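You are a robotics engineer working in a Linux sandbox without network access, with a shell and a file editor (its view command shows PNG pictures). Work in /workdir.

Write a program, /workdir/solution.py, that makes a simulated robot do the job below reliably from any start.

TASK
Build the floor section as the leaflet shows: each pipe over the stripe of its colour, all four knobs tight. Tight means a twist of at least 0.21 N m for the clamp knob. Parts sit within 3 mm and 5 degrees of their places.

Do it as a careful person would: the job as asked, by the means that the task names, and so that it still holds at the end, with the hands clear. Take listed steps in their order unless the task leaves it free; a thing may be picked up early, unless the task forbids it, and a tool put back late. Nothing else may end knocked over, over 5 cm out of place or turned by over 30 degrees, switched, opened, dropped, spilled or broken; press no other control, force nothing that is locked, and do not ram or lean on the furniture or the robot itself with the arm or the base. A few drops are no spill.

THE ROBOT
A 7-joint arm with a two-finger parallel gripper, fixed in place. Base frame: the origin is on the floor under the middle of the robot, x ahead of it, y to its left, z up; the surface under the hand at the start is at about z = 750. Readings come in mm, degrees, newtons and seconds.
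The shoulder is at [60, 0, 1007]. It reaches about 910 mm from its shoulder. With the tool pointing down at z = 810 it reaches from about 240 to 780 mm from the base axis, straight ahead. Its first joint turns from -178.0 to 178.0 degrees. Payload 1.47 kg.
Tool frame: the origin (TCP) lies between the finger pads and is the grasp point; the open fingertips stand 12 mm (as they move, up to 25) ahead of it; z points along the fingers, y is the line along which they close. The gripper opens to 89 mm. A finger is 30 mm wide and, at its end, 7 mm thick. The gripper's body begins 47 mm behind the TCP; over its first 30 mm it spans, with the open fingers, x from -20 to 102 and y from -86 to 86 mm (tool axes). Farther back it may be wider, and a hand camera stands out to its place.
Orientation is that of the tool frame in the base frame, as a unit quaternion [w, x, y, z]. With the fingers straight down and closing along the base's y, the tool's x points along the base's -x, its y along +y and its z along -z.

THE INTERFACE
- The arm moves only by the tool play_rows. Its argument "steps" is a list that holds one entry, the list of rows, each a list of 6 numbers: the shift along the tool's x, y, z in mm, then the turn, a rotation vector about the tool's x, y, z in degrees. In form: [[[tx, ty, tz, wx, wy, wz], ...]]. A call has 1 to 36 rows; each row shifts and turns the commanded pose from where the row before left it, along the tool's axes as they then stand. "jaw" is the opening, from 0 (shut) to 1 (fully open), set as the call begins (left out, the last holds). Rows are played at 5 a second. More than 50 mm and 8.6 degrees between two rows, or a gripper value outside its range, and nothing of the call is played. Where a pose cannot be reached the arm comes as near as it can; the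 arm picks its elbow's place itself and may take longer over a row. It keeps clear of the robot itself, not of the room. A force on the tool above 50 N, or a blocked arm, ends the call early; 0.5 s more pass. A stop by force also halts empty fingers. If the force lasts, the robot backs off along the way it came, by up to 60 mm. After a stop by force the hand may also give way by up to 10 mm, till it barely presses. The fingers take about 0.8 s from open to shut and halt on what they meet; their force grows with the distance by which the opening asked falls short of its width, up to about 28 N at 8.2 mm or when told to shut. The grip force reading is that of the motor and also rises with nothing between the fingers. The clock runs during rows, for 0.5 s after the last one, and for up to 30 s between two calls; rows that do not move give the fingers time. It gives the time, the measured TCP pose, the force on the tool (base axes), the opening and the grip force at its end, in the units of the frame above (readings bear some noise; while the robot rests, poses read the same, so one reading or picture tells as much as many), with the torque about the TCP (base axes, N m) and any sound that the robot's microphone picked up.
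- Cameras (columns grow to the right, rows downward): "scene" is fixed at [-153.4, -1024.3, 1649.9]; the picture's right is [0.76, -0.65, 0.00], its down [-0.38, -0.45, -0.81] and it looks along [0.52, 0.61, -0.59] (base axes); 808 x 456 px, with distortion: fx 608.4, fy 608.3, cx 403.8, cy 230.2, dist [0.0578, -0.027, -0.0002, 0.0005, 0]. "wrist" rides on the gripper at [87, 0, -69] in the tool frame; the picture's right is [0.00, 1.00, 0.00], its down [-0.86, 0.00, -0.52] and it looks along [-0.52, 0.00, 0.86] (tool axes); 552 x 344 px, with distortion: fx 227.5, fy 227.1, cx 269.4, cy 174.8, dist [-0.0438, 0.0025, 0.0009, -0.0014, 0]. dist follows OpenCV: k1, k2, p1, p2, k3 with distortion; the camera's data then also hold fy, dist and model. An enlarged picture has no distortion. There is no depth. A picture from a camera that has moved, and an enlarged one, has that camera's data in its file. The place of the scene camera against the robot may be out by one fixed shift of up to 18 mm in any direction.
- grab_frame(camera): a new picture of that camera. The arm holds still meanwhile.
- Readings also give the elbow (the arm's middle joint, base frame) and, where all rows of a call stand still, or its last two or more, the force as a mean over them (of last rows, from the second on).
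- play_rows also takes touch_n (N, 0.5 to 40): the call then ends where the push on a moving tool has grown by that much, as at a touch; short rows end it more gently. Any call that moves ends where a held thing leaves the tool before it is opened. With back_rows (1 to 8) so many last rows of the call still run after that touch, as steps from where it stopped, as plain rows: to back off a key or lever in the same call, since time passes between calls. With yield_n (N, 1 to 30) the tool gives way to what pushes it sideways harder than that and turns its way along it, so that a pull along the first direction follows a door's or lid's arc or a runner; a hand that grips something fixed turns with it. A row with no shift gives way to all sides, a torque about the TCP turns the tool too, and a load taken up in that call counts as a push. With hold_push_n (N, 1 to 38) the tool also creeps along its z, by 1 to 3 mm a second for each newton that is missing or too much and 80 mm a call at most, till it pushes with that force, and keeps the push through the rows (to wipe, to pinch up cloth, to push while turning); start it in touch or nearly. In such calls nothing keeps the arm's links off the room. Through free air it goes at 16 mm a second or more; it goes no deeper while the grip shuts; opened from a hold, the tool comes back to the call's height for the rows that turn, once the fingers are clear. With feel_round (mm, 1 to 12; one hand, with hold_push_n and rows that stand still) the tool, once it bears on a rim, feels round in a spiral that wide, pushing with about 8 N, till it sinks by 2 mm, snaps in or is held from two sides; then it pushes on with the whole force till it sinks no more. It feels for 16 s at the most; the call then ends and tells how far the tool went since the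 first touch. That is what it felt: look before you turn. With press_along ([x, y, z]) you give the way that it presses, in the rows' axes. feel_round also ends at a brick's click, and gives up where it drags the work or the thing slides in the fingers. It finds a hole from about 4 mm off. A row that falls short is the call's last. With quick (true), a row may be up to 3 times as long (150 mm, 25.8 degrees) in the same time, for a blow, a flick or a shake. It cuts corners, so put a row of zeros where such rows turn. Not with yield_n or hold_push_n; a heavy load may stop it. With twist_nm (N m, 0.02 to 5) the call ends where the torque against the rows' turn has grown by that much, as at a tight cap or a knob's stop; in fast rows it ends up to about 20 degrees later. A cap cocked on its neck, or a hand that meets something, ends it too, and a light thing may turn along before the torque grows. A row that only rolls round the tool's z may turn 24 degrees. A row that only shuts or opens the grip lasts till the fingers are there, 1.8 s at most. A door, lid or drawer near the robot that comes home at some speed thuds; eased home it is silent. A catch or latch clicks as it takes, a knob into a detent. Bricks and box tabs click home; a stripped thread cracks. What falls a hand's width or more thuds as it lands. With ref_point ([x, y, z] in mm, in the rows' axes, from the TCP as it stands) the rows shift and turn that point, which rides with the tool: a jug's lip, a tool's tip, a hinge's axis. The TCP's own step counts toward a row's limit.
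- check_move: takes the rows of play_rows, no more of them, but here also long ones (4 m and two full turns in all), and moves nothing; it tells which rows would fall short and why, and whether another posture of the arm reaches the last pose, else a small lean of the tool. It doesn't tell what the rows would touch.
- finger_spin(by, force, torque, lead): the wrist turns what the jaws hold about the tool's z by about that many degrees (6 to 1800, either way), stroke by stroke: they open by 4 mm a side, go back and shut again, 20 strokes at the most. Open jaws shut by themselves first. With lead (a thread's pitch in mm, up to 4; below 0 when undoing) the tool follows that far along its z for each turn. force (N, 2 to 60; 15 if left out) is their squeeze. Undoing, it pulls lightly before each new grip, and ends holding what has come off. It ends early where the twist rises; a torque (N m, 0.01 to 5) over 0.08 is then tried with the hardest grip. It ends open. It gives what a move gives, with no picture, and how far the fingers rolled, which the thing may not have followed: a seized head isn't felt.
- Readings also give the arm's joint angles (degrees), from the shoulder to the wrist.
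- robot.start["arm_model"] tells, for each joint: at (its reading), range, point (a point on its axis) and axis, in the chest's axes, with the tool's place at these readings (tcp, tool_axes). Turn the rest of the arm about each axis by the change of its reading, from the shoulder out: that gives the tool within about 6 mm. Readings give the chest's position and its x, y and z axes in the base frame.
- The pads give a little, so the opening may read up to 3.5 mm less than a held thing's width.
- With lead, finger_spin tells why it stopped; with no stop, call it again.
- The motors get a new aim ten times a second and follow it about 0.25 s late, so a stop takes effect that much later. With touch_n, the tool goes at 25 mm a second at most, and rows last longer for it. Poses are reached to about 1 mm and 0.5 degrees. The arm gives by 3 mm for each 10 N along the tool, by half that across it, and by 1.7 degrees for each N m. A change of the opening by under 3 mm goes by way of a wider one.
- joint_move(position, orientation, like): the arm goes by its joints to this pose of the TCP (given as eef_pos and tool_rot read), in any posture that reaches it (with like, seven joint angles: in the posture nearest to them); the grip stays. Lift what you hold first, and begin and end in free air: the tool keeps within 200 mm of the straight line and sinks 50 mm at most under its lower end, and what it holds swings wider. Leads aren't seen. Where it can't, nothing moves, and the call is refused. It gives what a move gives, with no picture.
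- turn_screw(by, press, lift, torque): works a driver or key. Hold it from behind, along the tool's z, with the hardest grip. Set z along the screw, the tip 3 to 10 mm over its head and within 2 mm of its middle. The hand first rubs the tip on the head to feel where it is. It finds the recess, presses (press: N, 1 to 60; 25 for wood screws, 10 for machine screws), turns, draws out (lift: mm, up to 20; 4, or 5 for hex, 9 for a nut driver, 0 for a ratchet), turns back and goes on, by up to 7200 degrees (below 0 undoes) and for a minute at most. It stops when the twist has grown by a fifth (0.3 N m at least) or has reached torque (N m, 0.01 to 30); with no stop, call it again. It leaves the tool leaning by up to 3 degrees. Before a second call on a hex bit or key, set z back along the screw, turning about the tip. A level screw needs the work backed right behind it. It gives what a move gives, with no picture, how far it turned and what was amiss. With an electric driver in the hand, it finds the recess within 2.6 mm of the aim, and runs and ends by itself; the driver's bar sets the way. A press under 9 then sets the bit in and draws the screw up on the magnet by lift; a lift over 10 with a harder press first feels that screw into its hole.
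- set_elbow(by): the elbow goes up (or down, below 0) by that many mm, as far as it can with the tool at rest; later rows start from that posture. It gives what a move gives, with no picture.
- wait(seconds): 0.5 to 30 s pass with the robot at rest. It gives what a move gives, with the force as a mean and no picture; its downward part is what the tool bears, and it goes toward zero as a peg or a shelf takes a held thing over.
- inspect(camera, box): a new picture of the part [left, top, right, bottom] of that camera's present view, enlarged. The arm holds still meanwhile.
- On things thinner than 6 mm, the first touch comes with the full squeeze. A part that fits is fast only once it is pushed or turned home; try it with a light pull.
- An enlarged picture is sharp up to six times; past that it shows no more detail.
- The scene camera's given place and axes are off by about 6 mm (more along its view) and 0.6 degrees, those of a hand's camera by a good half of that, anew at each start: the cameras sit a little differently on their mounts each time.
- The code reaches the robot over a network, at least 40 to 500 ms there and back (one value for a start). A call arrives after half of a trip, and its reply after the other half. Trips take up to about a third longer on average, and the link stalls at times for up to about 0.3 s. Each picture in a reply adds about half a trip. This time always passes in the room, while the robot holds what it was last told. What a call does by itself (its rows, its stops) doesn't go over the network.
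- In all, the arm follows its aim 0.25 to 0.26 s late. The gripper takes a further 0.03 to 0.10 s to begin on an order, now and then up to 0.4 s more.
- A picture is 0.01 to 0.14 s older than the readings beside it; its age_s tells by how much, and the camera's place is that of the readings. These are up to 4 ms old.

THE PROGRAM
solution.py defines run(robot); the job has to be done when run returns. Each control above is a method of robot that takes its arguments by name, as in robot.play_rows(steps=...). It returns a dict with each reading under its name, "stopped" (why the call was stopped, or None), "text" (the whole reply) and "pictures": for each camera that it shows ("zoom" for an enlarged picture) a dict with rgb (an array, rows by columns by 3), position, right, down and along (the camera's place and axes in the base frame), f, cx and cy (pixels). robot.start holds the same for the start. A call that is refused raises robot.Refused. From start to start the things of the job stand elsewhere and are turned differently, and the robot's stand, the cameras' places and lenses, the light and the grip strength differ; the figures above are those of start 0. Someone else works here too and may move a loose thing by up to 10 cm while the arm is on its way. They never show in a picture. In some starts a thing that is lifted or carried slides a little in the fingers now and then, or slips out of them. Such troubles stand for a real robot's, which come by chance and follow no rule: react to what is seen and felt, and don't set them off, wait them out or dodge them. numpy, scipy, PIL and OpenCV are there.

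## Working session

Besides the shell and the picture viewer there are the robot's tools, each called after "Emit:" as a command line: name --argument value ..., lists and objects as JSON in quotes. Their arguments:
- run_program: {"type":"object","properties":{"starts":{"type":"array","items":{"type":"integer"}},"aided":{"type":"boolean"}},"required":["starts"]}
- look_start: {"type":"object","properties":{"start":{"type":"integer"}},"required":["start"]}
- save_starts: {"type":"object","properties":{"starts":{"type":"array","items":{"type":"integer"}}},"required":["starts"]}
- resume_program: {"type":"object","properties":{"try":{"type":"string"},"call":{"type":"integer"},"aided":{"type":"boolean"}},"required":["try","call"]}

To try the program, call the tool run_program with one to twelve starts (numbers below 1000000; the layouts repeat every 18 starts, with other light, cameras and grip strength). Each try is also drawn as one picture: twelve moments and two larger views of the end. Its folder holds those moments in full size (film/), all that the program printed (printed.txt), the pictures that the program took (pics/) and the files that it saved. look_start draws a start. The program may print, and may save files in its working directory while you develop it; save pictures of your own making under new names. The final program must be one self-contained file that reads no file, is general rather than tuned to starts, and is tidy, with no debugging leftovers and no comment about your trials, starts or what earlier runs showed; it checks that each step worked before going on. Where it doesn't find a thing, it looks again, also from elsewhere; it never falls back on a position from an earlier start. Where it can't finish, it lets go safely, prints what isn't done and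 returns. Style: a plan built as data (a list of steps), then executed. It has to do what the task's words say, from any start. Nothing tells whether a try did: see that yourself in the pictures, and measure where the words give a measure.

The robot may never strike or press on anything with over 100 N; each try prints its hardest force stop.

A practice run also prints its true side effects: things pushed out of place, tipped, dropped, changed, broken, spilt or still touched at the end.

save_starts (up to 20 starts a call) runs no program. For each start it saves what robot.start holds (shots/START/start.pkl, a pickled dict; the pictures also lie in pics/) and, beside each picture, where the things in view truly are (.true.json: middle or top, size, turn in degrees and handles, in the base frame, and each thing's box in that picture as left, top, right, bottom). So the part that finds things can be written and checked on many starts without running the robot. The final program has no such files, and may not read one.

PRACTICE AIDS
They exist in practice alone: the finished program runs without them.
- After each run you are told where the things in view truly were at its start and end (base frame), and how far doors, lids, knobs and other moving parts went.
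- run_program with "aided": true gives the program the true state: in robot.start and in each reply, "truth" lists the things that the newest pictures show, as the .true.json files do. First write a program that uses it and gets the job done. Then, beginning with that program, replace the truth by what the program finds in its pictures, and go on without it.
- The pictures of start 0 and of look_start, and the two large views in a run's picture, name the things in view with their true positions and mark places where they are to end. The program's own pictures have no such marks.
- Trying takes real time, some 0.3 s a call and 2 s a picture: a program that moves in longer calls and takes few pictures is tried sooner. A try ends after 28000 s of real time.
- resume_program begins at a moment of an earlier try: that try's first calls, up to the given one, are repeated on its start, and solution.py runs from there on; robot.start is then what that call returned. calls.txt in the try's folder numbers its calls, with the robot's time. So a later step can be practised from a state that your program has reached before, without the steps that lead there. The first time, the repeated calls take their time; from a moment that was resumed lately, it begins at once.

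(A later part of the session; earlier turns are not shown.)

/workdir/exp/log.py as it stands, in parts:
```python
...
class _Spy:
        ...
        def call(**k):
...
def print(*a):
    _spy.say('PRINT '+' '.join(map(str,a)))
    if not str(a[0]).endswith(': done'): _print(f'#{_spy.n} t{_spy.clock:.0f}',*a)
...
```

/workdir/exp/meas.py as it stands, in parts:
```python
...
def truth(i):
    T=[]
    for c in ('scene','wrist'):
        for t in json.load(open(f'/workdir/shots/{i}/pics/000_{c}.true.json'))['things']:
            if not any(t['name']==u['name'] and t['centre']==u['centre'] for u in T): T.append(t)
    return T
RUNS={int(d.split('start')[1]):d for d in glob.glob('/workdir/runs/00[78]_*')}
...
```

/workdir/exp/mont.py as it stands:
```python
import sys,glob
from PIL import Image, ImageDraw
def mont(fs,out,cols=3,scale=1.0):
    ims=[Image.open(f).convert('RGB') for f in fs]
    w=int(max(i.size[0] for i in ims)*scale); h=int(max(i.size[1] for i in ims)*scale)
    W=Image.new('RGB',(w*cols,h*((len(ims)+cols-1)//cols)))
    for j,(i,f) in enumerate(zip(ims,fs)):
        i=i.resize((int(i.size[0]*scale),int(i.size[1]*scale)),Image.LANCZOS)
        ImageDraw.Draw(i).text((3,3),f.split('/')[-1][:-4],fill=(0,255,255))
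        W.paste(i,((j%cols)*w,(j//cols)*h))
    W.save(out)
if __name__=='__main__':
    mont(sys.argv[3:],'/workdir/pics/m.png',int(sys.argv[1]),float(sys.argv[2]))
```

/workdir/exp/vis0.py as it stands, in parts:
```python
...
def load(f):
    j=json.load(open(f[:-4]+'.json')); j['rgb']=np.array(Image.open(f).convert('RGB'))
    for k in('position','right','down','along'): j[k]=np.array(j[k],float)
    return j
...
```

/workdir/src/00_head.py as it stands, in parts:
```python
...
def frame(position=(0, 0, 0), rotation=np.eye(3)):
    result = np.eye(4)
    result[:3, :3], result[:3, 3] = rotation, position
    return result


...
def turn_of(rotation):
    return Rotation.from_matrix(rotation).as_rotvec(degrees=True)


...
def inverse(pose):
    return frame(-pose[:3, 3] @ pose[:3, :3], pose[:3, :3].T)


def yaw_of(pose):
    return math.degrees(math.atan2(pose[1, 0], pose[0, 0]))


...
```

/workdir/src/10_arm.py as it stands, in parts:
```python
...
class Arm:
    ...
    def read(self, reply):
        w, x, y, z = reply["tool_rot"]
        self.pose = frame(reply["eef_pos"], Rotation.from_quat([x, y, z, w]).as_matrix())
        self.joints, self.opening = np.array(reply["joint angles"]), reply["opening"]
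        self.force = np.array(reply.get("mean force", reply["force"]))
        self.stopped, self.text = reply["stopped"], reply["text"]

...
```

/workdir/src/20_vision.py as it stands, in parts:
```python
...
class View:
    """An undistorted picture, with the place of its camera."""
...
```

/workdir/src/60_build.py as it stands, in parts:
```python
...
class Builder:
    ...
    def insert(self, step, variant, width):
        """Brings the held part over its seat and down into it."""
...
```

```bash
cd /workdir && python3 -c "
import pickle,numpy as np
np.set_printoptions(suppress=True,precision=2,linewidth=200)
c=pickle.load(open('exp/cal.pkl','rb'))
for i in (0,1,2,4): print(i,c[i][0],c[i][1][:3,3])
"; for i in 0 1 2 4; do grep calibrate_camera runs/014_start$i/log.txt; done; sed -n 1,16p runs/014_start0/log.txt | cut -c1-200; cat exp/meas.py; for f in runs/014_start0/pics/0{05,08,10,13,15}_zoom.json; do cat $f; echo; done
```

```text
0 [-0.58  0.32 -0.32 -0.08 -0.14  0.14] [566.63 -47.31 775.7 ]
1 [ 6.04 -0.25  0.68  0.13  0.32 -0.18] [ 500.56 -109.44  779.76]
2 [ 6.01 -3.58  1.63  0.26  0.04  0.09] [441.85  73.86 777.22]
4 [0.35 0.49 1.11 0.01 0.48 0.08] [428.3   64.65 777.61]
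#15 t36 calibrate_camera [-0.59, 0.85, -0.36, -0.04, -0.11, 0.14] base [566.5 -47.2 776.1   0.    0.  -85.2]
#15 t37 calibrate_camera [6.2, -1.69, 4.19, 0.18, 0.23, -0.04] base [ 500.4 -109.5  776.2    0.     0.    90.1]
#15 t34 calibrate_camera [6.29, -5.19, 2.91, 0.08, 0.03, 0.02] base [441.7  73.6 776.1   0.    0.  -83.4]
#15 t36 calibrate_camera [0.98, 0.23, 2.66, 0.1, 0.39, 0.02] base [428.2  64.5 776.    0.    0.  -89.5]
   #1 t1 play_rows 3 {} [460.2, 45.9, 1100.0] F[0.1, 0.5, -0.5] op88.8 g0.0 
   #2 t5 joint_move  {} [400.1, 20.1, 1114.9] F[1.1, -0.3, 0.6] op88.8 g0.1 
   #3 t6 play_rows 1 {} [426.7, 20.7, 1102.7] F[0.6, 0.0, -0.9] op88.8 g0.0 
   #5 t13 play_rows 7 {} [706.8, -48.4, 1181.3] F[0.7, 0.2, 0.0] op88.8 g0.1 
   #7 t18 play_rows 20 {} [584.0, -94.3, 985.6] F[0.1, -0.2, 0.3] op88.8 g0.1 
   #9 t26 play_rows 35 {} [595.0, -1.5, 925.2] F[0.4, -0.5, -0.7] op88.8 g0.1 
   #11 t31 play_rows 20 {} [515.3, -43.9, 934.1] F[-0.4, -0.3, -0.1] op88.8 g0.0 
   #13 t33 play_rows 4 {'jaw': 0.0} [566.8, -47.4, 916.1] F[-0.3, 0.0, 1.1] op0.1 g21.7 
   #14 t34 play_rows 5 {} [567.3, -47.6, 814.2] F[0.4, 0.1, -0.3] op0.1 g21.9 
   #15 t36 play_rows 8 {'touch_n': 3} [567.3, -47.1, 800.3] F[-0.4, 0.3, -0.3] op0.1 g22.1 ["stopped in row 7: the force on the tool changed by as much as was asked; the commanded pose now lies on the
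#15 t36 calibrate_camera [-0.59, 0.85, -0.36, -0.04, -0.11, 0.14] base [566.5 -47.2 776.1   0.    0.  -85.2]
   #16 t39 play_rows 6 {} [566.8, -48.5, 916.8] F[0.7, 0.0, -0.5] op0.1 g22.3 
   #17 t41 play_rows 7 {} [472.9, -288.1, 1034.7] F[0.1, 0.8, -0.4] op0.1 g22.1 
   #19 t42 joint_move  {} [473.4, -287.1, 1033.7] F[-0.7, 0.0, 0.1] op0.1 g21.7 
   #20 t44 play_rows 5 {} [651.9, -285.7, 1032.5] F[-0.6, 1.0, -0.3] op0.1 g22.2 
   #22 t46 play_rows 5 {} [617.2, -487.0, 1025.0] F[-0.1, 0.4, -0.1] op0.1 g22.4 
import sys,glob,pickle,json
exec(open('/workdir/src/00_head.py').read()+open('/workdir/src/20_vision.py').read())
from vis0 import load
from PIL import Image
np.set_printoptions(suppress=True,linewidth=200,precision=2)
BASE=Look([(rectangle(-100,100,y,y+12,0),-np.array([0,1.,0]),-np.array([0,1.,0])) for y in(-24,12)],spacing=3)
def calibrate(views,pose):
    err=np.zeros(6)
    own=[locate([v],BASE,pose,[14,14,0,0,0,2],[1.5,1.5,1,1,1,1],freedom=[9,9,9,0,0,3]).pose for v in views]
    for reach in (1.5,1,1):
        for v in views: v.correct(err)
        tr=[trace(v,BASE,o,reach) for v,o in zip(views,own)]
        def res(x):
            for v in views: v.correct(x[:6])
            P=nudged(pose,np.r_[x[6:9],0,0,x[9]])
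            return np.concatenate([misfit(v,P,t)+x[10] for v,t in zip(views,tr)]+[x[:3]/3,x[3:6]/.35])
        x=least_squares(res,np.r_[err,np.zeros(5)],loss='soft_l1',f_scale=.5).x
        r=res(x); err=x[:6]; pose=nudged(pose,np.r_[x[6:9],0,0,x[9]]); own=[pose]*len(views)
    return err,pose,np.median(abs(r)),x[10]
def truth(i):
    T=[]
    for c in ('scene','wrist'):
        for t in json.load(open(f'/workdir/shots/{i}/pics/000_{c}.true.json'))['things']:
            if not any(t['name']==u['name'] and t['centre']==u['centre'] for u in T): T.append(t)
    return T
RUNS={int(d.split('start')[1]):d for d in glob.glob('/workdir/runs/00[78]_*')}
if __name__=='__main__':
  cal={}
  for i,d in sorted(RUNS.items()):
    V=[View(load(f),np.zeros(6)) for f in sorted(glob.glob(d+'/pics/*zoom.png'))[:4]]
    b=truth(i)[0]; err,P,r,bias=calibrate(V,level(b['centre'][:2]+[776],b['yaw']))
    m=pickle.load(open(d+'/meta.pkl','rb'))
    mount=np.mean([(inverse(p['T'])@v.camera)[:3,3] for p,v in zip(m,V)],0)
    print(i,err,P[:3,3]-(b['centre'][:2]+[750]),round(yaw_of(P)-b['yaw'],2),round(r,3),round(bias,2),mount)
    cal[i]=(err,P)
  pickle.dump(cal,open('/workdir/exp/cal.pkl','wb'))
{"position": [489.8, 21.3, 1192.8], "right": [-0.0008, -1.0, 0.0025], "down": [-0.9646, 0.0015, 0.2639], "along": [-0.2639, -0.0022, -0.9646], "f": 351.4, "cx": 276.1, "cy": 276.3, "age_s": 0.032}
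{"position": [756.3, -47.9, 1280.0], "right": [0.0037, -1.0, 0.0013], "down": [-0.9923, -0.0036, 0.1246], "along": [-0.1246, -0.0017, -0.9922], "f": 213.9, "cx": 274.8, "cy": 184.2, "age_s": 0.03}
{"position": [561.1, -33.4, 1076.1], "right": [0.9429, 0.333, -0.0016], "down": [0.3215, -0.9091, 0.2648], "along": [0.0868, -0.2501, -0.9643], "f": 350.4, "cx": 266.7, "cy": 273.8, "age_s": 0.052}
{"position": [561.0, -56.6, 1016.2], "right": [-0.8636, 0.5042, -0.0004], "down": [0.4871, 0.8345, 0.2576], "along": [0.1302, 0.2222, -0.9662], "f": 304.6, "cx": 287.9, "cy": 252.5, "age_s": 0.034}
{"position": [577.8, -49.0, 1024.9], "right": [-0.0908, -0.9959, -0.0], "down": [-0.9614, 0.0876, 0.2611], "along": [-0.26, 0.0238, -0.9653], "f": 499.9, "cx": 285.1, "cy": 296.0, "age_s": 0.043}
```

```bash
cd /workdir && for i in 1 2 4; do echo == $i; grep -E 'check_hold|check_seat|track_base' runs/014_start$i/log.txt | awk 'NR<=24' | cut -c1-120; done
```

```text
== 1
#58 t134 track_base True [500.42, -110.93, 776.17, 0.0, 0.0, 90.18]
#60 t137 check_hold dowel sup 0.63 n 41 d [-2.7  0.2  0.1] rot [ 0.  -0.1  0. ]
#67 t156 check_seat dowel 1 sup 0.73 n 15 d [0.9 3.7 0.1 0.  0.  0. ]
#76 t172 track_base True [498.08, -109.51, 776.17, 0.0, 0.0, 89.2]
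#78 t174 check_hold dowel sup 0.62 n 40 d [-2.6  0.3 -1. ] rot [ 0.  -2.2 -0. ]
#85 t188 check_seat dowel 2 sup 0.81 n 16 d [-0.9  0.1  0.1  0.   0.   0. ]
#94 t207 track_base True [498.18, -111.09, 776.17, 0.0, 0.0, 89.19]
#96 t210 check_hold dowel sup 0.84 n 43 d [-2.7  0.2 -0.1] rot [-0.  -1.7  0. ]
#103 t222 check_seat dowel 3 sup 0.69 n 16 d [1.3 0.5 0.1 0.  0.  0. ]
#112 t242 track_base True [498.14, -109.93, 776.17, 0.0, 0.0, 89.17]
#114 t244 check_hold dowel sup 0.72 n 40 d [-2.4  0.2  0.3] rot [ 0.  -1.5  0. ]
#121 t255 check_seat dowel 4 sup 1.00 n 16 d [-0.5 -0.4  0.1  0.   0.   0. ]
#130 t273 track_base True [497.65, -109.57, 776.17, 0.0, 0.0, 89.21]
#132 t276 check_hold dowel sup 0.78 n 40 d [-2.   0.2 -1. ] rot [-0.  -0.7  0. ]
#139 t291 check_seat dowel 5 sup 0.93 n 15 d [-1.9 -0.1  0.1  0.   0.   0. ]
#149 t311 track_base True [498.16, -111.05, 776.17, 0.0, 0.0, 89.46]
#151 t313 check_hold dowel sup 0.80 n 40 d [-2.2  0.1 -0.6] rot [-0.  -1.1 -0. ]
#156 t321 check_seat dowel 6 sup 0.93 n 15 d [ 0.4 -0.8  0.1  0.   0.   0. ]
#167 t340 track_base True [497.83, -112.13, 776.17, 0.0, 0.0, 89.48]
#169 t342 check_hold joist sup 0.55 n 110 d [ 1.  -0.4 -2.3] rot [-0.   1.6 -0. ]
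#175 t352 check_seat joist 1 sup 0.73 n 138 d [-0.1  0.1  0.4  0.   0.  -0. ]
#185 t370 track_base True [497.94, -111.35, 776.17, 0.0, 0.0, 89.36]
#187 t372 check_hold joist sup 0.66 n 118 d [-3.3 -0.1  0.1] rot [-0.   0.1 -0. ]
#192 t380 check_seat joist 2 sup 0.86 n 138 d [ 0.7 -0.8 -2.2  0.   0.  -0.1]
== 2
#56 t117 track_base True [441.61, 73.78, 776.07, 0.0, 0.0, -83.45]
#58 t120 check_hold dowel sup 0.95 n 41 d [0.7 0.  2. ] rot [-0.  0. -0.]
#63 t126 check_seat dowel 1 sup 0.87 n 15 d [-0.9  0.2 -0.   0.   0.   0. ]
#72 t139 track_base True [441.72, 71.51, 776.07, 0.0, 0.0, -83.37]
#74 t141 check_hold dowel sup 0.98 n 41 d [-0.2 -0.1  2.1] rot [-0.   0.3  0. ]
#80 t163 track_base True [441.91, 71.46, 776.07, 0.0, 0.0, -83.3]
#82 t165 check_hold dowel sup 0.71 n 41 d [-1.2 -0.3  0.2] rot [ 0.  -1.7  0. ]
#88 t188 track_base True [441.83, 71.35, 776.07, 0.0, 0.0, -83.32]
#90 t190 check_hold dowel sup 0.55 n 40 d [ 1.7 -0.3  1.7] rot [ 0. -2. -0.]
#97 t214 check_seat dowel 2 sup 0.62 n 16 d [-1.6  0.8 -0.   0.   0.   0. ]
#106 t230 track_base True [442.02, 73.37, 776.07, 0.0, 0.0, -83.6]
#108 t232 check_hold dowel sup 0.85 n 41 d [ 2.  -0.   1.2] rot [-0.   0.1 -0. ]
#115 t258 check_seat dowel 3 sup 0.94 n 16 d [-0.2 -0.6  0.1  0.   0.   0. ]
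#124 t274 track_base True [441.27, 71.66, 776.07, 0.0, 0.0, -83.67]
#126 t276 check_hold dowel sup 0.97 n 40 d [2.7 0.  2. ] rot [-0.  -0.9 -0. ]
#133 t293 check_seat dowel 4 sup 0.87 n 15 d [-0.1 -0.9  0.1  0.   0.   0. ]
#142 t313 track_base True [440.29, 72.46, 776.07, 0.0, 0.0, -83.61]
#144 t315 check_hold dowel sup 0.80 n 41 d [ 2.4 -0.1  1.7] rot [0.  0.2 0. ]
#149 t322 check_seat dowel 5 sup 0.93 n 15 d [1.4 0.4 0.  0.  0.  0. ]
#197 t393 track_base True [440.51, 69.95, 776.07, 0.0, 0.0, -83.69]
#199 t395 check_hold dowel sup 0.90 n 41 d [1.3 0.1 1.4] rot [ 0.  -0.5  0. ]
#206 t411 check_seat dowel 6 sup 0.69 n 16 d [ 1.  -4.2  0.1  0.   0.   0. ]
#216 t426 track_base True [436.71, 68.61, 776.07, 0.0, 0.0, -84.03]
#218 t429 check_hold joist sup 0.77 n 118 d [0.8 0.3 2.2] rot [ 0.  -1.3 -0. ]
== 4
#56 t115 track_base True [430.28, 64.01, 775.97, 0.0, 0.0, -89.55]
#58 t117 check_hold dowel sup 0.80 n 40 d [-2.2  0.7 -0.6] rot [ 0.  -0.4 -0. ]
#65 t132 check_seat dowel 1 sup 0.81 n 16 d [-0.1 -0.9 -0.1  0.   0.   0. ]
#75 t147 track_base True [428.6, 67.32, 775.97, 0.0, 0.0, -89.61]
#77 t149 check_hold dowel sup 0.73 n 41 d [-1.8  0.7 -1. ] rot [0.  1.4 0. ]
#84 t161 check_seat dowel 2 sup 0.88 n 16 d [3.1 0.  0.1 0.  0.  0. ]
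#93 t174 track_base True [429.87, 64.16, 775.97, 0.0, 0.0, -89.51]
#95 t176 check_hold dowel sup 0.82 n 39 d [-1.8  0.7 -0.9] rot [-0.  -1.5 -0. ]
#102 t186 check_seat dowel 3 sup 0.88 n 16 d [ 0.7 -1.2 -0.1  0.   0.   0. ]
#112 t203 track_base True [428.37, 64.37, 775.97, 0.0, 0.0, -89.65]
#114 t205 check_hold dowel sup 0.78 n 40 d [-1.8  0.7 -0.6] rot [ 0.  -0.7  0. ]
#121 t220 check_seat dowel 4 sup 0.69 n 16 d [1.3 0.7 0.1 0.  0.  0. ]
#132 t241 track_base True [430.23, 63.5, 775.97, 0.0, 0.0, -89.35]
#134 t242 check_hold dowel sup 0.77 n 39 d [-0.7  0.7 -1.8] rot [-0.  -1.6 -0. ]
#141 t255 check_seat dowel 5 sup 1.00 n 16 d [ 0.3 -1.9  0.1  0.   0.   0. ]
#151 t274 track_base True [427.99, 62.33, 775.97, 0.0, 0.0, -89.38]
#153 t276 check_hold dowel sup 0.75 n 40 d [-1.1  0.8 -0.7] rot [ 0.   0.1 -0. ]
#160 t292 check_seat dowel 6 sup 1.00 n 16 d [-0.  -3.7  0.   0.   0.   0. ]
#170 t306 track_base True [426.09, 63.13, 775.97, -0.0, -0.0, -90.08]
#172 t308 check_hold joist sup 0.63 n 123 d [-2.7  0.5  0.7] rot [ 0. -0. -0.]
#177 t315 check_seat joist 1 sup 0.86 n 138 d [ 0.2 -0.6 -2.7  0.   0.  -0. ]
#186 t328 track_base True [426.05, 62.44, 775.97, -0.0, -0.0, -90.04]
#188 t329 check_hold joist sup 0.66 n 122 d [-2.5  0.3  0.7] rot [-0.  -0.1  0. ]
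#193 t336 check_seat joist 2 sup 0.89 n 138 d [ 0.2  0.1 -2.8  0.   0.  -0.2]
```

```bash
cd /workdir && cat > exp/a1.py <<'E'
import sys,glob,pickle,json
sys.path.insert(0,'/workdir/exp')
from vis0 import load
exec(''.join(open(f).read() for f in sorted(glob.glob('/workdir/src/*.py'))))
np.set_printoptions(suppress=True,linewidth=200,precision=2)
for i in range(18):
    st=pickle.load(open(f'/workdir/shots/{i}/start.pkl','rb'))
    w,x,y,z=st['tool_rot']; T=frame(st['eef_pos'],Rotation.from_quat([x,y,z,w]).as_matrix())
    p=st['pictures']['wrist']; v=View(p,np.zeros(6)); M=inverse(T)@v.given
    print(i,st['tool_rot'],M[:3,3],turn_of(M[:3,:3]),p['f'],p['cx'],p['cy'],p.get('fy'),p.get('dist'))
E
python3 exp/a1.py
```

```text
0 [0.0, 0.0, 1.0, 0.0] [ 88.2   0.2 -69.4] [-24.39 -24.4   87.57] 227.5 269.4 174.8 227.1 [-0.04  0.    0.   -0.    0.  ]
1 [0.0, 0.0, 1.0, 0.0] [ 85.2   0.4 -69.4] [-24.46 -24.39  87.59] 227.5 269.4 174.8 227.1 [-0.04  0.    0.   -0.    0.  ]
2 [0.0, 0.0, 1.0, 0.0] [ 88.5  -0.1 -69.3] [-24.44 -24.41  87.53] 227.5 269.4 174.8 227.1 [-0.04  0.    0.   -0.    0.  ]
3 [0.0, 0.0, 1.0, 0.0] [ 87.6  -0.6 -69.4] [-24.43 -24.43  87.56] 227.5 269.4 174.8 227.1 [-0.04  0.    0.   -0.    0.  ]
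4 [0.0, 0.0, 1.0, 0.0] [ 85.7   0.4 -69.2] [-24.38 -24.38  87.51] 227.5 269.4 174.8 227.1 [-0.04  0.    0.   -0.    0.  ]
5 [0.0, 0.0, 1.0, 0.0] [ 85.6  -1.5 -69.4] [-24.39 -24.34  87.56] 227.5 269.4 174.8 227.1 [-0.04  0.    0.   -0.    0.  ]
6 [0.0, 0.0, 1.0, 0.0] [ 85.5  -1.  -69.3] [-24.44 -24.4   87.6 ] 227.5 269.4 174.8 227.1 [-0.04  0.    0.   -0.    0.  ]
7 [0.0, 0.0, 1.0, 0.0] [ 86.   -0.7 -69.4] [-24.27 -24.41  87.52] 227.5 269.4 174.8 227.1 [-0.04  0.    0.   -0.    0.  ]
8 [0.0, 0.0, 1.0, 0.0] [ 88.4   0.6 -69.2] [-24.34 -24.4   87.6 ] 227.5 269.4 174.8 227.1 [-0.04  0.    0.   -0.    0.  ]
9 [0.0, 0.0, 1.0, 0.0] [ 87.5   0.5 -69.4] [-24.36 -24.32  87.58] 227.5 269.4 174.8 227.1 [-0.04  0.    0.   -0.    0.  ]
10 [0.0, 0.0, 1.0, 0.0] [ 86.1  -1.1 -69.3] [-24.44 -24.35  87.56] 227.5 269.4 174.8 227.1 [-0.04  0.    0.   -0.    0.  ]
11 [0.0, 0.0, 1.0, 0.0] [ 87.6  -0.7 -69.3] [-24.42 -24.41  87.52] 227.5 269.4 174.8 227.1 [-0.04  0.    0.   -0.    0.  ]
12 [0.0, 0.0, 1.0, 0.0] [ 85.2   0.3 -69.5] [-24.49 -24.43  87.55] 227.5 269.4 174.8 227.1 [-0.04  0.    0.   -0.    0.  ]
13 [0.0, 0.0, 1.0, 0.0] [ 87.7   0.5 -69.6] [-24.28 -24.34  87.53] 227.5 269.4 174.8 227.1 [-0.04  0.    0.   -0.    0.  ]
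14 [0.0, -0.001, 1.0, 0.0] [ 87.8    0.68 -69.2 ] [-24.48 -24.38  87.61] 227.5 269.4 174.8 227.1 [-0.04  0.    0.   -0.    0.  ]
15 [0.0, 0.0, 1.0, 0.0] [ 86.1  -1.9 -69.4] [-24.32 -24.36  87.65] 227.5 269.4 174.8 227.1 [-0.04  0.    0.   -0.    0.  ]
16 [0.0, 0.0, 1.0, 0.0] [ 87.8  -0.8 -69.4] [-24.4  -24.39  87.51] 227.5 269.4 174.8 227.1 [-0.04  0.    0.   -0.    0.  ]
17 [0.0, 0.0, 1.0, 0.0] [ 88.    0.3 -69.4] [-24.38 -24.33  87.54] 227.5 269.4 174.8 227.1 [-0.04  0.    0.   -0.    0.  ]
```

```bash
cd /workdir && cat > exp/a2.py <<'E'
import sys,glob,pickle,json
sys.path.insert(0,'/workdir/exp')
from vis0 import load
from meas import RUNS,truth
exec(''.join(open(f).read() for f in sorted(glob.glob('/workdir/src/*.py'))))
np.set_printoptions(suppress=True,linewidth=200,precision=2)
cal=pickle.load(open('/workdir/exp/cal.pkl','rb'))
for i,d in sorted(RUNS.items()):
    m=pickle.load(open(d+'/meta.pkl','rb')); fs=sorted(glob.glob(d+'/pics/*zoom.png'))
    A=[];B=[];rot=[]
    for p,f in zip(m,fs):
        v=View(load(f),np.zeros(6)); T=p['T']; M=inverse(T)@v.given; rot.append(turn_of(M[:3,:3]))
        A.append(np.c_[T[:3,:3],np.eye(3)]); B.append(v.given[:3,3]-T[:3,3])
        if i==0 and len(A)<9: print('   ',T[:3,3],round(yaw_of(T)),M[:3,3],rot[-1])
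    A=np.vstack(A);B=np.concatenate(B); x=np.linalg.lstsq(A,B,rcond=None)[0]
    print(i,x,np.abs(A@x-B).max().round(2),np.mean(rot,0),np.std(rot,0),'base-truth',cal[i][1][:2,3]-truth(i)[0]['centre'][:2])
E
python3 exp/a2.py
```

```text
    [ 429.4   20.4 1117.1] 0 [ 85.27  -0.09 -69.78] [-24.42 -24.48  87.53]
    [557.4 -47.6 941.5] 0 [ 85.56  -0.12 -69.37] [-24.42 -24.4   87.67]
    [573.1 -59.  990.7] 115 [ 87.39  -1.16 -69.19] [-24.46 -24.36  87.67]
    [580.7 -18.9 912.1] -115 [ 87.24   1.07 -69.47] [-24.38 -24.34  87.58]
    [ 234.7 -287.2 1034.7] 0 [ 85.42  -0.1  -69.85] [-24.39 -24.39  87.66]
    [ 235.6 -487.1 1034.6] 0 [ 85.28  -0.14 -70.02] [-24.34 -24.4   87.53]
    [ 456.3 -486.  1034.4] 0 [ 85.27   0.05 -70.34] [-24.42 -24.4   87.61]
    [ 598.5 -487.  1023.5] 0 [ 84.89   0.06 -70.12] [-24.38 -24.38  87.52]
0 [ 86.83  -0.04 -70.3   -1.36   0.04  -0.9 ] 0.51 [-24.4  -24.42  87.59] [0.04 0.07 0.05] base-truth [-1.37 -0.31]
1 [ 86.7    0.04 -70.32   1.6    0.27  -0.98] 1.12 [-24.37 -24.41  87.57] [0.08 0.09 0.06] base-truth [1.56 0.56]
2 [ 86.73  -0.   -69.    -1.92   0.01   0.51] 0.57 [-24.35 -24.38  87.59] [0.06 0.04 0.05] base-truth [-2.15 -0.14]
3 [ 86.81   0.1  -70.27  -0.69  -0.65  -0.87] 0.69 [-24.4 -24.4  87.6] [0.08 0.09 0.05] base-truth [-0.97 -0.34]
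4 [ 86.76   0.2  -69.69   1.13   0.74  -0.3 ] 0.54 [-24.43 -24.38  87.55] [0.04 0.06 0.06] base-truth [1.3  0.65]
5 [ 86.62  -0.15 -69.61   1.17  -1.5   -0.02] 1.37 [-24.41 -24.44  87.57] [0.08 0.17 0.09] base-truth [ 1.32 -1.35]
6 [ 86.75   0.13 -68.99   1.3   -0.91   0.37] 1.5 [-24.33 -24.43  87.63] [0.09 0.1  0.1 ] base-truth [ 1.98 -0.82]
7 [ 86.95   0.06 -69.52   1.08  -0.53  -0.29] 1.08 [-24.51 -24.36  87.56] [0.09 0.14 0.05] base-truth [ 0.39 -0.73]
8 [ 86.92  -0.01 -69.84  -1.49   0.48  -0.43] 1.13 [-24.44 -24.48  87.61] [0.09 0.1  0.07] base-truth [-1.5   0.57]
9 [ 86.7   -0.08 -69.06  -1.05   0.6    0.3 ] 1.0 [-24.43 -24.46  87.55] [0.1  0.09 0.08] base-truth [-1.79  1.18]
10 [ 86.69  -0.03 -69.35   0.87  -1.07   0.04] 0.96 [-24.32 -24.44  87.57] [0.13 0.12 0.06] base-truth [ 0.45 -1.11]
11 [ 86.72   0.11 -69.29  -1.15  -0.9    0.08] 0.55 [-24.38 -24.39  87.56] [0.07 0.06 0.04] base-truth [-0.72 -1.18]
14 [ 86.79   0.03 -69.83  -0.88   0.48  -0.51] 1.04 [-24.33 -24.44  87.53] [0.07 0.09 0.07] base-truth [-0.93  0.27]
15 [ 86.83   0.01 -70.78   0.61  -1.83  -1.34] 0.89 [-24.47 -24.48  87.63] [0.09 0.12 0.06] base-truth [-0.08 -1.84]
16 [ 86.85   0.02 -70.02  -1.25  -1.15  -0.63] 0.99 [-24.38 -24.39  87.57] [0.1  0.09 0.06] base-truth [-1.46 -1.6 ]
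```

```bash
cd /workdir && sed -n '/^#149 .*PRINT/,/^#220 /p' runs/014_start2/log.txt | cut -c1-260 | sed 's/the force on the tool changed by as much as was asked; the commanded pose now lies on the row.s line, as far along as the tool got/TOUCH/'
```

```text
#149 t322 PRINT dowel 5: done
   #150 t327 play_rows 19 {} [164.3, 554.1, 918.5] F[0.1, 0.8, 0.0] op15.7 g0.0 
   #152 t329 joint_move  {} [166.0, 555.0, 917.8] F[0.3, -0.5, -0.6] op15.7 g0.0 
   #153 t331 play_rows 4 {} [195.2, 443.4, 1004.8] F[-0.1, -0.6, 0.2] op15.7 g0.2 
   #155 t332 play_rows 4 {} [106.8, 573.7, 1006.0] F[-0.6, -0.1, 0.8] op15.7 g0.1 
   #157 t334 play_rows 4 {} [238.1, 658.5, 1005.8] F[-0.4, 0.1, 1.0] op15.7 g0.1 
#158 t334 search joist [477.2 422.6 780.2] 173 0.84 | joist [551.9 348.4 780.2] 180 0.81 | joist [458.1 278.6 781. ] 1 0.69 | batten [ 496.1 -256.5  758.2] 177 0.96 | batten [ 394.9 -149.1  756.7] 0 0.92 | red pipe [248.2  56.1 765.6] 90 0.68 | blue pipe [294.
#158 t334 PRINT dowel 6: the part is not where it was seen before
   #159 t341 play_rows 23 {} [541.9, -59.0, 1033.7] F[0.1, -0.6, -0.3] op15.7 g0.1 
   #161 t342 joint_move  {} [543.0, -57.7, 1033.1] F[0.1, 0.4, -0.6] op15.7 g0.0 
   #162 t344 play_rows 5 {} [723.0, -57.9, 1033.2] F[-1.2, -1.1, 1.9] op15.7 g0.1 
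   #164 t346 play_rows 5 {} [725.0, -257.3, 1032.2] F[0.7, -0.3, 0.1] op15.7 g0.0 
   #166 t347 play_rows 5 {} [542.4, -259.8, 1032.7] F[-0.7, 0.1, 0.0] op15.7 g0.1 
   #168 t350 play_rows 6 {} [324.1, -257.8, 1034.9] F[0.2, 0.0, -0.2] op15.7 g0.0 
   #170 t352 play_rows 6 {} [323.9, -57.5, 1034.2] F[-0.1, 0.5, -0.1] op15.7 g0.0 
   #172 t354 play_rows 7 {} [323.3, 181.2, 1032.3] F[-0.1, 1.1, -0.2] op15.7 g0.1 
   #174 t356 joint_move  {} [323.5, 182.1, 1033.6] F[0.7, 0.6, 0.4] op15.7 g0.0 
   #175 t358 play_rows 6 {} [561.1, 182.7, 1034.9] F[0.1, -0.1, 0.4] op15.7 g0.0 
   #177 t360 play_rows 6 {} [541.5, 422.5, 1034.3] F[0.4, 0.3, -0.4] op15.7 g0.0 
   #179 t363 play_rows 6 {} [322.1, 423.8, 1032.6] F[0.8, -0.1, 0.9] op15.7 g0.0 
   #181 t365 play_rows 5 {} [325.0, 629.9, 1033.1] F[0.5, -0.4, -0.1] op15.7 g0.0 
   #183 t368 play_rows 8 {} [537.2, 577.5, 1026.3] F[-0.2, -0.5, -0.4] op15.7 g0.0 
   #185 t370 play_rows 4 {} [638.2, 537.9, 990.2] F[-0.5, 0.4, -0.8] op15.7 g0.1 
   #187 t373 play_rows 9 {} [686.8, 422.7, 1023.4] F[-0.3, 0.4, 0.2] op15.7 g0.0 
#188 t373 survey joist [477.2 422.6 780.2] 173 0.84 | joist [551.9 348.4 780.2] 180 0.81 | joist [458.1 278.6 781. ] 1 0.69 | batten [ 496.1 -256.5  758.2] 177 0.96 | batten [ 394.9 -149.1  756.7] 0 0.92 | red pipe [248.2  56.1 765.6] 90 0.68 | blue pipe [294.
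   #189 t380 play_rows 13 {} [220.8, 199.9, 917.0] F[1.0, -0.4, -1.0] op15.7 g0.1 
   #191 t382 play_rows 3 {'jaw': 0.2696629213483146} [249.2, 246.4, 915.5] F[-0.3, -0.2, -0.5] op23.5 g0.2 
   #192 t383 play_rows 3 {} [247.9, 247.4, 846.7] F[-0.2, 1.2, 0.2] op23.5 g0.0 
   #193 t386 play_rows 13 {'touch_n': 4.0} [247.4, 247.6, 798.5] F[-0.9, 0.3, -1.2] op23.5 g0.1 
   #194 t387 play_rows 1 {'jaw': 0.0} [247.4, 247.5, 798.5] F[0.1, -0.1, 0.8] op10.0 g25.8 
   #195 t389 play_rows 7 {} [248.1, 246.9, 941.2] F[1.1, 0.5, 0.0] op10.0 g26.2 
#195 t389 take dowel at [247.3 247.1 770.1   0.    0.    0. ] cost 0.0 held [ -0.5   0.   28.4 155.7  89.9   0. ]
   #196 t393 play_rows 12 {} [394.4, -56.9, 942.3] F[0.3, 0.1, -0.4] op10.0 g25.6 
#197 t393 track_base True [440.51, 69.95, 776.07, 0.0, 0.0, -83.69]
   #198 t395 play_rows 5 {} [394.8, -60.3, 838.1] F[-0.5, 0.3, -0.3] op10.0 g25.4 
#199 t395 check_hold dowel sup 0.90 n 41 d [1.3 0.1 1.4] rot [ 0.  -0.5  0. ]
   #200 t397 play_rows 9 {'touch_n': 4.0} [395.2, -60.8, 823.7] F[-1.2, 0.2, 0.2] op10.0 g25.5 ["stopped in row 6: TOUCH"]
   #201 t406 play_rows 2 {'hold_push_n': 8, 'feel_round': 3, 'press_along': [-0.0004079763373724324, -0.00195788644258633, 0.9999980001159934]} [393.4, -62.0, 805.4] F[-2.7, -2.8, 3.5] op10.0 g25.6 ['the tool went since the first touch: [-2.8, -2.4, -0.6]', 's
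   #202 t407 play_rows 1 {'jaw': 0.1797752808988764} [393.1, -62.1, 805.3] F[0.3, 0.0, -0.1] op15.7 g0.0 
   #203 t409 play_rows 6 {} [394.9, -63.4, 916.1] F[0.2, -0.3, -0.5] op15.7 g0.1 
   #204 t410 joint_move  {} [393.6, -61.4, 916.5] F[-0.7, -0.1, -0.2] op15.7 g0.0 
   #205 t411 play_rows 3 {} [344.0, -37.4, 918.1] F[-0.1, 0.0, 0.9] op15.7 g0.1 
#206 t411 check_seat dowel 6 sup 0.69 n 16 d [ 1.  -4.2  0.1  0.   0.   0. ]
#206 t411 PRINT dowel 6: done
   #207 t414 play_rows 9 {} [403.8, 278.4, 932.8] F[-0.4, 0.2, -0.2] op15.7 g0.0 
   #209 t415 joint_move  {} [405.3, 278.2, 932.9] F[0.3, 0.5, -0.1] op15.7 g0.1 
   #210 t417 play_rows 3 {'jaw': 0.5842696629213483} [459.5, 276.9, 915.3] F[0.0, 1.3, 0.1] op51.6 g0.0 
   #211 t419 play_rows 3 {} [459.5, 276.9, 850.9] F[0.6, 0.9, -0.5] op51.6 g0.0 
   #212 t422 play_rows 12 {'touch_n': 4.0} [459.5, 278.2, 809.7] F[0.1, -0.1, -1.0] op51.6 g0.1 
   #213 t423 play_rows 1 {'jaw': 0.0} [460.1, 277.9, 809.9] F[0.3, -0.2, 0.0] op37.9 g26.1 
   #214 t425 play_rows 7 {} [458.9, 278.3, 951.7] F[0.3, 0.2, -2.1] op37.9 g25.2 
#214 t425 take joist at [459.1 277.6 781.6   0.    0.    0.9] cost 0.1 held [ -1.1   0.   28.3 180.    0.    0.2]
   #215 t426 play_rows 3 {} [427.4, 195.3, 949.9] F[0.0, -0.8, -2.4] op37.9 g25.6 
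#216 t426 track_base True [436.71, 68.61, 776.07, 0.0, 0.0, -84.03]
   #217 t429 play_rows 4 {} [424.0, 193.8, 869.0] F[0.6, 0.3, -2.6] op37.9 g26.3 
#218 t429 check_hold joist sup 0.77 n 118 d [0.8 0.3 2.2] rot [ 0.  -1.3 -0. ]
   #219 t431 play_rows 10 {'touch_n': 4.0} [424.7, 193.6, 845.4] F[-0.2, 1.2, -2.2] op37.9 g26.0 ["stopped in row 9: TOUCH"]
   #220 t448 play_rows 2 {'hold_push_n': 8, 'feel_round': 3, 'press_along': [-0.00010790094693071762, 0.0019961675182182757, 0.9999980018343163]} [427.2, 194.0, 841.1] F[-0.1, 4.3, 5.1] op37.9 g25.6 ['the tool went since the first touch: [1.7, 0.0, -3.1]']
#220 t448 PRINT joist 1: it stands 5 mm above its seat
```

```bash
cd /workdir && grep -E 'finger_spin|take knob|check_seat knob|touch_n.*F.*op3[23]' runs/014_start2/log.txt | cut -c1-400 | sed 's/the force on the tool changed by as much as was asked; the commanded pose now lies on the row.s line, as far along as the tool got/TOUCH/'; grep -E 'search|survey' runs/014_start2/log.txt | cut -c1-1200
```

```text
#502 t1016 take knob at [322.8 269.2 761.3   0.    0.   -0.3] cost 1.5 held [ -0.2  -0.   22.8 143.9 107.9  -0.2]
   #507 t1022 play_rows 7 {'touch_n': 4.0} [498.1, 134.1, 898.3] F[0.5, 0.0, 0.2] op32.0 g25.4 ["stopped in row 6: TOUCH"]
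   #508 t1085 finger_spin  {'by': 1440, 'lead': 1.25, 'torque': 0.32} [497.9, 134.4, 894.4] F[0.1, -0.1, 0.7] op48.0 g0.0 ['fingers rolled: 1060.0', 'strokes: 7']
   #509 t1142 finger_spin  {'by': 1440, 'lead': 1.25, 'torque': 0.32} [497.5, 134.4, 890.7] F[0.9, 0.0, 0.4] op48.0 g0.0 ['fingers rolled: 660.0', 'strokes: 6', 'stopped: the twist at the wrist rose to the torque asked for']
#513 t1146 check_seat knob 1 sup 1.00 n 86 d [-0.  -0.4  0.5  0.   0.   9.2]
#520 t1160 take knob at [407.3 354.8 761.3   0.    0.  -16.4] cost 0.0 held [   0.4    0.    23.1 -143.1 -109.2    0.4]
   #525 t1166 play_rows 7 {'touch_n': 4.0} [511.3, 14.3, 898.6] F[0.6, -0.7, -0.1] op32.1 g25.6 ["stopped in row 6: TOUCH"]
   #526 t1230 finger_spin  {'by': 1440, 'lead': 1.25, 'torque': 0.32} [511.4, 13.9, 895.9] F[0.7, -1.0, 0.8] op48.1 g0.0 ['fingers rolled: 1060.0', 'strokes: 7']
   #527 t1291 finger_spin  {'by': 1440, 'lead': 1.25, 'torque': 0.32} [511.4, 14.0, 893.0] F[-0.5, 0.6, 0.3] op48.1 g0.0 ['fingers rolled: 900.0', 'strokes: 6']
   #528 t1324 finger_spin  {'by': 1440, 'lead': 1.25, 'torque': 0.32} [511.6, 14.3, 892.2] F[-0.2, 0.1, -0.1] op48.5 g0.0 ['fingers rolled: 184.0', 'strokes: 4', 'stopped: the twist at the wrist rose to the torque asked for']
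#532 t1328 check_seat knob 2 sup 1.00 n 86 d [-0.5 -1.1  0.2  0.   0.   6.8]
#540 t1343 take knob at [320.6 571.1 761.3   0.    0.   23.3] cost 0.1 held [ -0.3  -0.   23.2 178.4  23.9   0. ]
   #546 t1413 finger_spin  {'by': 1440, 'lead': 1.25, 'torque': 0.32} [363.3, 117.8, 896.7] F[0.0, 0.1, 0.3] op47.9 g0.1 ['fingers rolled: 1090.0', 'strokes: 7']
   #547 t1474 finger_spin  {'by': 1440, 'lead': 1.25, 'torque': 0.32} [363.6, 118.0, 893.7] F[-1.0, 0.1, -0.2] op47.9 g0.1 ['fingers rolled: 900.0', 'strokes: 6']
   #548 t1510 finger_spin  {'by': 1440, 'lead': 1.25, 'torque': 0.32} [363.2, 117.8, 893.0] F[0.1, -0.4, -0.5] op47.9 g0.0 ['fingers rolled: 183.0', 'strokes: 4', 'stopped: the twist at the wrist rose to the torque asked for']
#552 t1514 check_seat knob 3 sup 0.99 n 86 d [  0.8  -1.4  -0.8   0.    0.  -20.2]
#561 t1530 take knob at [602.2 522.1 761.3   0.    0.   -5.5] cost 3.1 held [ -1.5  -0.   24.1 131.3 101.9  23.1]
#574 t1552 take knob at [520.1 461.1 761.3   0.    0.  -30.2] cost 0.0 held [  0.7  -0.   22.7 142.6 109.7  -0. ]
   #579 t1558 play_rows 7 {'touch_n': 4.0} [376.7, -4.6, 900.7] F[0.3, 0.4, 0.7] op32.2 g25.9 ["stopped in row 5: TOUCH"]
   #581 t1629 finger_spin  {'by': 1440, 'lead': 1.25, 'torque': 0.32} [377.4, -2.0, 896.6] F[0.9, 0.7, -0.7] op48.0 g0.0 ['fingers rolled: 930.0', 'strokes: 6']
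   #582 t1691 finger_spin  {'by': 1440, 'lead': 1.25, 'torque': 0.32} [376.9, -1.8, 895.7] F[0.0, 0.3, 0.3] op48.0 g0.0 ['fingers rolled: 720.0', 'strokes: 5']
   #583 t1746 finger_spin  {'by': 1440, 'lead': 1.25, 'torque': 0.32} [376.7, -1.2, 896.7] F[-0.1, -0.7, -0.1] op48.7 g0.1 ['fingers rolled: 491.0', 'strokes: 5', 'stopped: the twist at the wrist rose to the torque asked for']
#587 t1750 check_seat knob 4 sup 1.00 n 86 d [-2.7 -1.9 -0.1  0.   0.  -2.5]
#47 t71 survey joist [477.2 422.6 780.2] 173 0.84 | joist [551.9 348.4 780.2] 180 0.81 | joist [458.1 278.6 781. ] 1 0.69 | batten [ 496.1 -256.5  758.2] 177 0.96 | batten [ 394.9 -149.1  756.7] 0 0.92 | red pipe [248.2  56.1 765.6] 90 0.68 | blue pipe [294.2  56.1 765.6] 90 0.69 | guard [ 731.3 -341.2  757.8] 148 1.00 | guard [ 461.5 -402.3  758.2] 103 0.89 | guard [ 309.3 -420.5  758.9] 54 0.71 | knob [601.1 522.7 760.1] -5 1.00 | knob [319.5 571.5 761.2] 23 1.00 | knob [406.1 354.7 759.3] -17 0.97 | knob [321.5 268.7 760.6] -1 0.72 | dowel [345.7 437.  769.9] 0 0.98 | dowel [499.5 539.3 770. ] 0 0.94 | dowel [339.8 377.6 769.8] 0 0.93 | dowel [358.4 332.4 769.7] 0 0.85 | dowel [179.6 608.9 770.1] 0 0.74 | dowel [215.2 222.3 770.2] 0 0.73
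#158 t334 search joist [477.2 422.6 780.2] 173 0.84 | joist [551.9 348.4 780.2] 180 0.81 | joist [458.1 278.6 781. ] 1 0.69 | batten [ 496.1 -256.5  758.2] 177 0.96 | batten [ 394.9 -149.1  756.7] 0 0.92 | red pipe [248.2  56.1 765.6] 90 0.68 | blue pipe [294.2  56.1 765.6] 90 0.69 | guard [ 731.3 -341.2  757.8] 148 1.00 | guard [ 461.5 -402.3  758.2] 103 0.89 | guard [ 309.3 -420.5  758.9] 54 0.71 | knob [601.1 522.7 760.1] -5 1.00 | knob [319.5 571.5 761.2] 23 1.00 | knob [406.1 354.7 759.3] -17 0.97 | knob [321.5 268.7 760.6] -1 0.72
#188 t373 survey joist [477.2 422.6 780.2] 173 0.84 | joist [551.9 348.4 780.2] 180 0.81 | joist [458.1 278.6 781. ] 1 0.69 | batten [ 496.1 -256.5  758.2] 177 0.96 | batten [ 394.9 -149.1  756.7] 0 0.92 | red pipe [248.2  56.1 765.6] 90 0.68 | blue pipe [294.2  56.1 765.6] 90 0.69 | guard [ 731.3 -341.2  757.8] 148 1.00 | guard [ 461.5 -402.3  758.2] 103 0.89 | guard [ 309.3 -420.5  758.9] 54 0.71 | knob [601.1 522.7 760.1] -5 1.00 | knob [319.5 571.5 761.2] 23 1.00 | knob [406.1 354.7 759.3] -17 0.97 | knob [321.5 268.7 760.6] -1 0.72 | dowel [246.3 247.9 770.2] 0 0.94
#426 t887 search batten [ 496.1 -256.5  758.2] 177 0.96 | batten [ 394.9 -149.1  756.7] 0 0.92 | guard [ 731.3 -341.2  757.8] 148 1.00 | knob [601.1 522.7 760.1] -5 1.00 | knob [319.5 571.5 761.2] 23 1.00 | knob [406.1 354.7 759.3] -17 0.97 | knob [321.5 268.7 760.6] -1 0.72 | guard [ 310.3 -420.2  758. ] 54 0.90
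```

```bash
cd /workdir && sed -n '/^#70 .*take/,/^#97 .*PRINT/p' runs/014_start2/log.txt | cut -c1-240 | sed 's/the force on the tool changed by as much as was asked; the commanded pose now lies on the row.s line, as far along as the tool got/TOUCH/'; ls runs/014_start2/pics | grep png | tr '\n' ' '
```

```text
#70 t137 take dowel at [359.5 333.4 770.1   0.    0.    0. ] cost 0.1 held [   0.1   -0.    28.5 -142.9 -109.3    0.2]
   #71 t139 play_rows 6 {} [368.3, 190.6, 941.1] F[-0.1, 0.1, 0.1] op9.9 g25.6 
#72 t139 track_base True [441.72, 71.51, 776.07, 0.0, 0.0, -83.37]
   #73 t141 play_rows 5 {} [368.4, 188.5, 839.1] F[-0.7, -0.5, -0.1] op9.9 g26.4 
#74 t141 check_hold dowel sup 0.98 n 41 d [-0.2 -0.1  2.1] rot [-0.   0.3  0. ]
   #75 t143 play_rows 9 {'touch_n': 4.0} [368.5, 188.9, 824.3] F[-0.4, 0.1, 0.8] op9.9 g25.7 ["stopped in row 6: the force on the tool changed by as much as was asked; the commanded pose now lies on the row's line, as far along as the tool 
   #76 t160 play_rows 2 {'hold_push_n': 8, 'feel_round': 3, 'press_along': [0.0025248108141065558, -0.00127340022849238, 0.999996001883113]} [368.6, 192.0, 819.5] F[1.8, -1.0, 9.7] op9.9 g26.2 ['the tool went since the first touch: [-1.1, 2
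#76 t160 PRINT dowel 2: it stands 13 mm above its seat
   #77 t162 play_rows 6 {} [367.4, 191.5, 936.0] F[0.4, -0.1, -0.1] op9.9 g25.7 
   #78 t162 joint_move  {} [368.9, 192.4, 940.7] F[0.7, 0.0, 0.4] op9.9 g26.2 
   #79 t163 play_rows 1 {} [367.8, 189.7, 941.0] F[-0.6, 0.6, 0.6] op9.9 g25.8 
#80 t163 track_base True [441.91, 71.46, 776.07, 0.0, 0.0, -83.3]
   #81 t165 play_rows 5 {} [367.2, 187.6, 838.3] F[-0.2, 0.2, 1.2] op9.9 g25.9 
#82 t165 check_hold dowel sup 0.71 n 41 d [-1.2 -0.3  0.2] rot [ 0.  -1.7  0. ]
   #83 t167 play_rows 9 {'touch_n': 4.0} [367.5, 188.1, 819.9] F[0.4, 0.5, 0.9] op9.9 g25.8 ["stopped in row 7: the force on the tool changed by as much as was asked; the commanded pose now lies on the row's line, as far along as the tool g
   #84 t184 play_rows 2 {'hold_push_n': 8, 'feel_round': 3, 'press_along': [0.005697276701736568, 0.0018771027448879433, 0.999982008599889]} [366.9, 186.9, 817.5] F[3.3, -4.3, 9.7] op9.9 g26.1 ['the tool went since the first touch: [-0.7, -
#84 t184 PRINT dowel 2: it stands 11 mm above its seat
   #85 t186 play_rows 6 {} [365.6, 186.5, 936.0] F[0.4, 0.0, 0.3] op9.9 g26.0 
   #86 t187 joint_move  {} [367.3, 187.1, 940.7] F[0.6, -0.5, -0.3] op9.9 g25.6 
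   #87 t188 play_rows 1 {} [368.5, 189.4, 940.9] F[0.1, -0.5, -0.6] op9.9 g26.1 
#88 t188 track_base True [441.83, 71.35, 776.07, 0.0, 0.0, -83.32]
   #89 t190 play_rows 5 {} [366.3, 188.5, 838.4] F[0.2, 0.1, 0.0] op9.9 g25.8 
#90 t190 check_hold dowel sup 0.55 n 40 d [ 1.7 -0.3  1.7] rot [ 0. -2. -0.]
   #91 t192 play_rows 9 {'touch_n': 4.0} [367.0, 188.9, 817.1] F[0.0, -0.6, 0.8] op9.9 g25.9 ["stopped in row 8: the force on the tool changed by as much as was asked; the commanded pose now lies on the row's line, as far along as the tool 
   #92 t209 play_rows 2 {'hold_push_n': 8, 'feel_round': 3, 'press_along': [0.004426748120432354, -0.0006381078402249978, 0.9999899983097142]} [366.9, 189.2, 809.7] F[2.7, -4.3, 8.9] op9.9 g26.4 ['the tool went since the first touch: [-0.5,
   #93 t210 play_rows 1 {'jaw': 0.1797752808988764} [366.8, 189.1, 809.7] F[-0.5, -0.1, -1.0] op15.6 g0.0 
   #94 t212 play_rows 6 {} [365.4, 189.0, 912.6] F[0.3, 0.3, -0.3] op15.9 g0.0 
   #95 t213 joint_move  {} [366.8, 189.3, 916.3] F[-1.2, 0.7, 0.1] op15.9 g0.0 
   #96 t214 play_rows 3 {} [323.8, 152.9, 917.7] F[-0.2, 0.1, 0.3] op15.8 g0.0 
#97 t214 check_seat dowel 2 sup 0.62 n 16 d [-1.6  0.8 -0.   0.   0.   0. ]
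#97 t214 PRINT dowel 2: done
000_scene.png 000_wrist.png 005_zoom.png 008_zoom.png 011_zoom.png 014_zoom.png 016_zoom.png 024_zoom.png 028_zoom.png 030_zoom.png 032_zoom.png 035_zoom.png 037_zoom.png 039_zoom.png 042_zoom.png 045_zoom.png 048_zoom.png 051_zoom.png 054_zoom.png 056_zoom.png 058_zoom.png 061_zoom.png 070_zoom.png 072_zoom.png 078_zoom.png 080_zoom.png 089_zoom.png 091_zoom.png 098_zoom.png 100_zoom.png 107_zoom.png 109_zoom.png 117_zoom.png 119_zoom.png 127_zoom.png 129_zoom.png 138_zoom.png 140_zoom.png 148_zoom.png 150_zoom.png 158_zoom.png 160_zoom.png 168_zoom.png 170_zoom.png 176_zoom.png 178_zoom.png 181_zoom.png 183_zoom.png 185_zoom.png 188_zoom.png 191_zoom.png 193_zoom.png 195_zoom.png 197_zoom.png 199_zoom.png 201_zoom.png 204_zoom.png 207_zoom.png 209_zoom.png 211_zoom.png 213_zoom.png 215_zoom.png 217_zoom.png 220_zoom.png 227_zoom.png 229_zoom.png 237_zoom.png 239_zoom.png 247_zoom.png 250_zoom.png 257_zoom.png 259_zoom.png 266_zoom.png 268_zoom.png 275_zoom.png 281_zoom.png 288_zoom.png 290_zoom.png 297_zoom.png 299_zoom.png 305_zoom.png 308_zoom.png 314_zoom.png 321_zoom.png 328_zoom.png 330_zoom.png 337_zoom.png 339_zoom.png 345_zoom.png 347_zoom.png 355_zoom.png 357_zoom.png 364_zoom.png 366_zoom.png 373_zoom.png 375_zoom.png 378_zoom.png 386_zoom.png 388_zoom.png 393_zoom.png 395_zoom.png 402_zoom.png 405_zoom.png 407_zoom.png 410_zoom.png 415_zoom.png 418_zoom.png 427_zoom.png 430_zoom.png 432_zoom.png 435_zoom.png 440_zoom.png 443_zoom.png 451_zoom.png 453_zoom.png 460_zoom.png 462_zoom.png 464_zoom.png 467_zoom.png 470_zoom.png 473_zoom.png 480_zoom.png 482_zoom.png 487_zoom.png 489_zoom.png 496_zoom.png 498_zoom.png 504_zoom.png 506_zoom.png 513_zoom.png 515_zoom.png 522_zoom.png 524_zoom.png 532_zoom.png 534_zoom.png 541_zoom.png 543_zoom.png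 551_zoom.png 553_zoom.png 562_zoom.png 564_zoom.png 571_zoom.png 573_zoom.png 583_zoom.png 585_zoom.png 593_zoom.png 595_zoom.png 605_zoom.png 607_zoom.png 609_zoom.png 616_zoom.png 622_zoom.png 629_zoom.png 631_zoom.png 642_zoom.png 
```

```bash
cd /workdir && cat > exp/pic.py <<'E'
"""pic.py RUN cols scale call...  : montage of the pictures taken at these call numbers of log.txt"""
import sys,re,glob
sys.path.insert(0,'/workdir/exp')
from mont import mont
def files(run):
    txt=open(run+'/log.txt').read()
    moved={int(n) for n in re.findall(r'^   #(\d+) ',txt,re.M)}|{int(n) for n in re.findall(r'^#(\d+) t\d+ REFUSED',txt,re.M)}
    last=max(int(n) for n in re.findall(r'#(\d+) t',txt))
    return dict(zip([n for n in range(1,last+2) if n not in moved],sorted(glob.glob(run+'/pics/*zoom.png'))))
if __name__=='__main__':
    F=files('/workdir/runs/'+sys.argv[1]); mont([F[int(n)] for n in sys.argv[4:]],'/workdir/pics/m.png',int(sys.argv[2]),float(sys.argv[3]))
E
python3 exp/pic.py 014_start2 3 0.85 72 74 82 90 97 106 151 216 218
```

```text
(no output)
```

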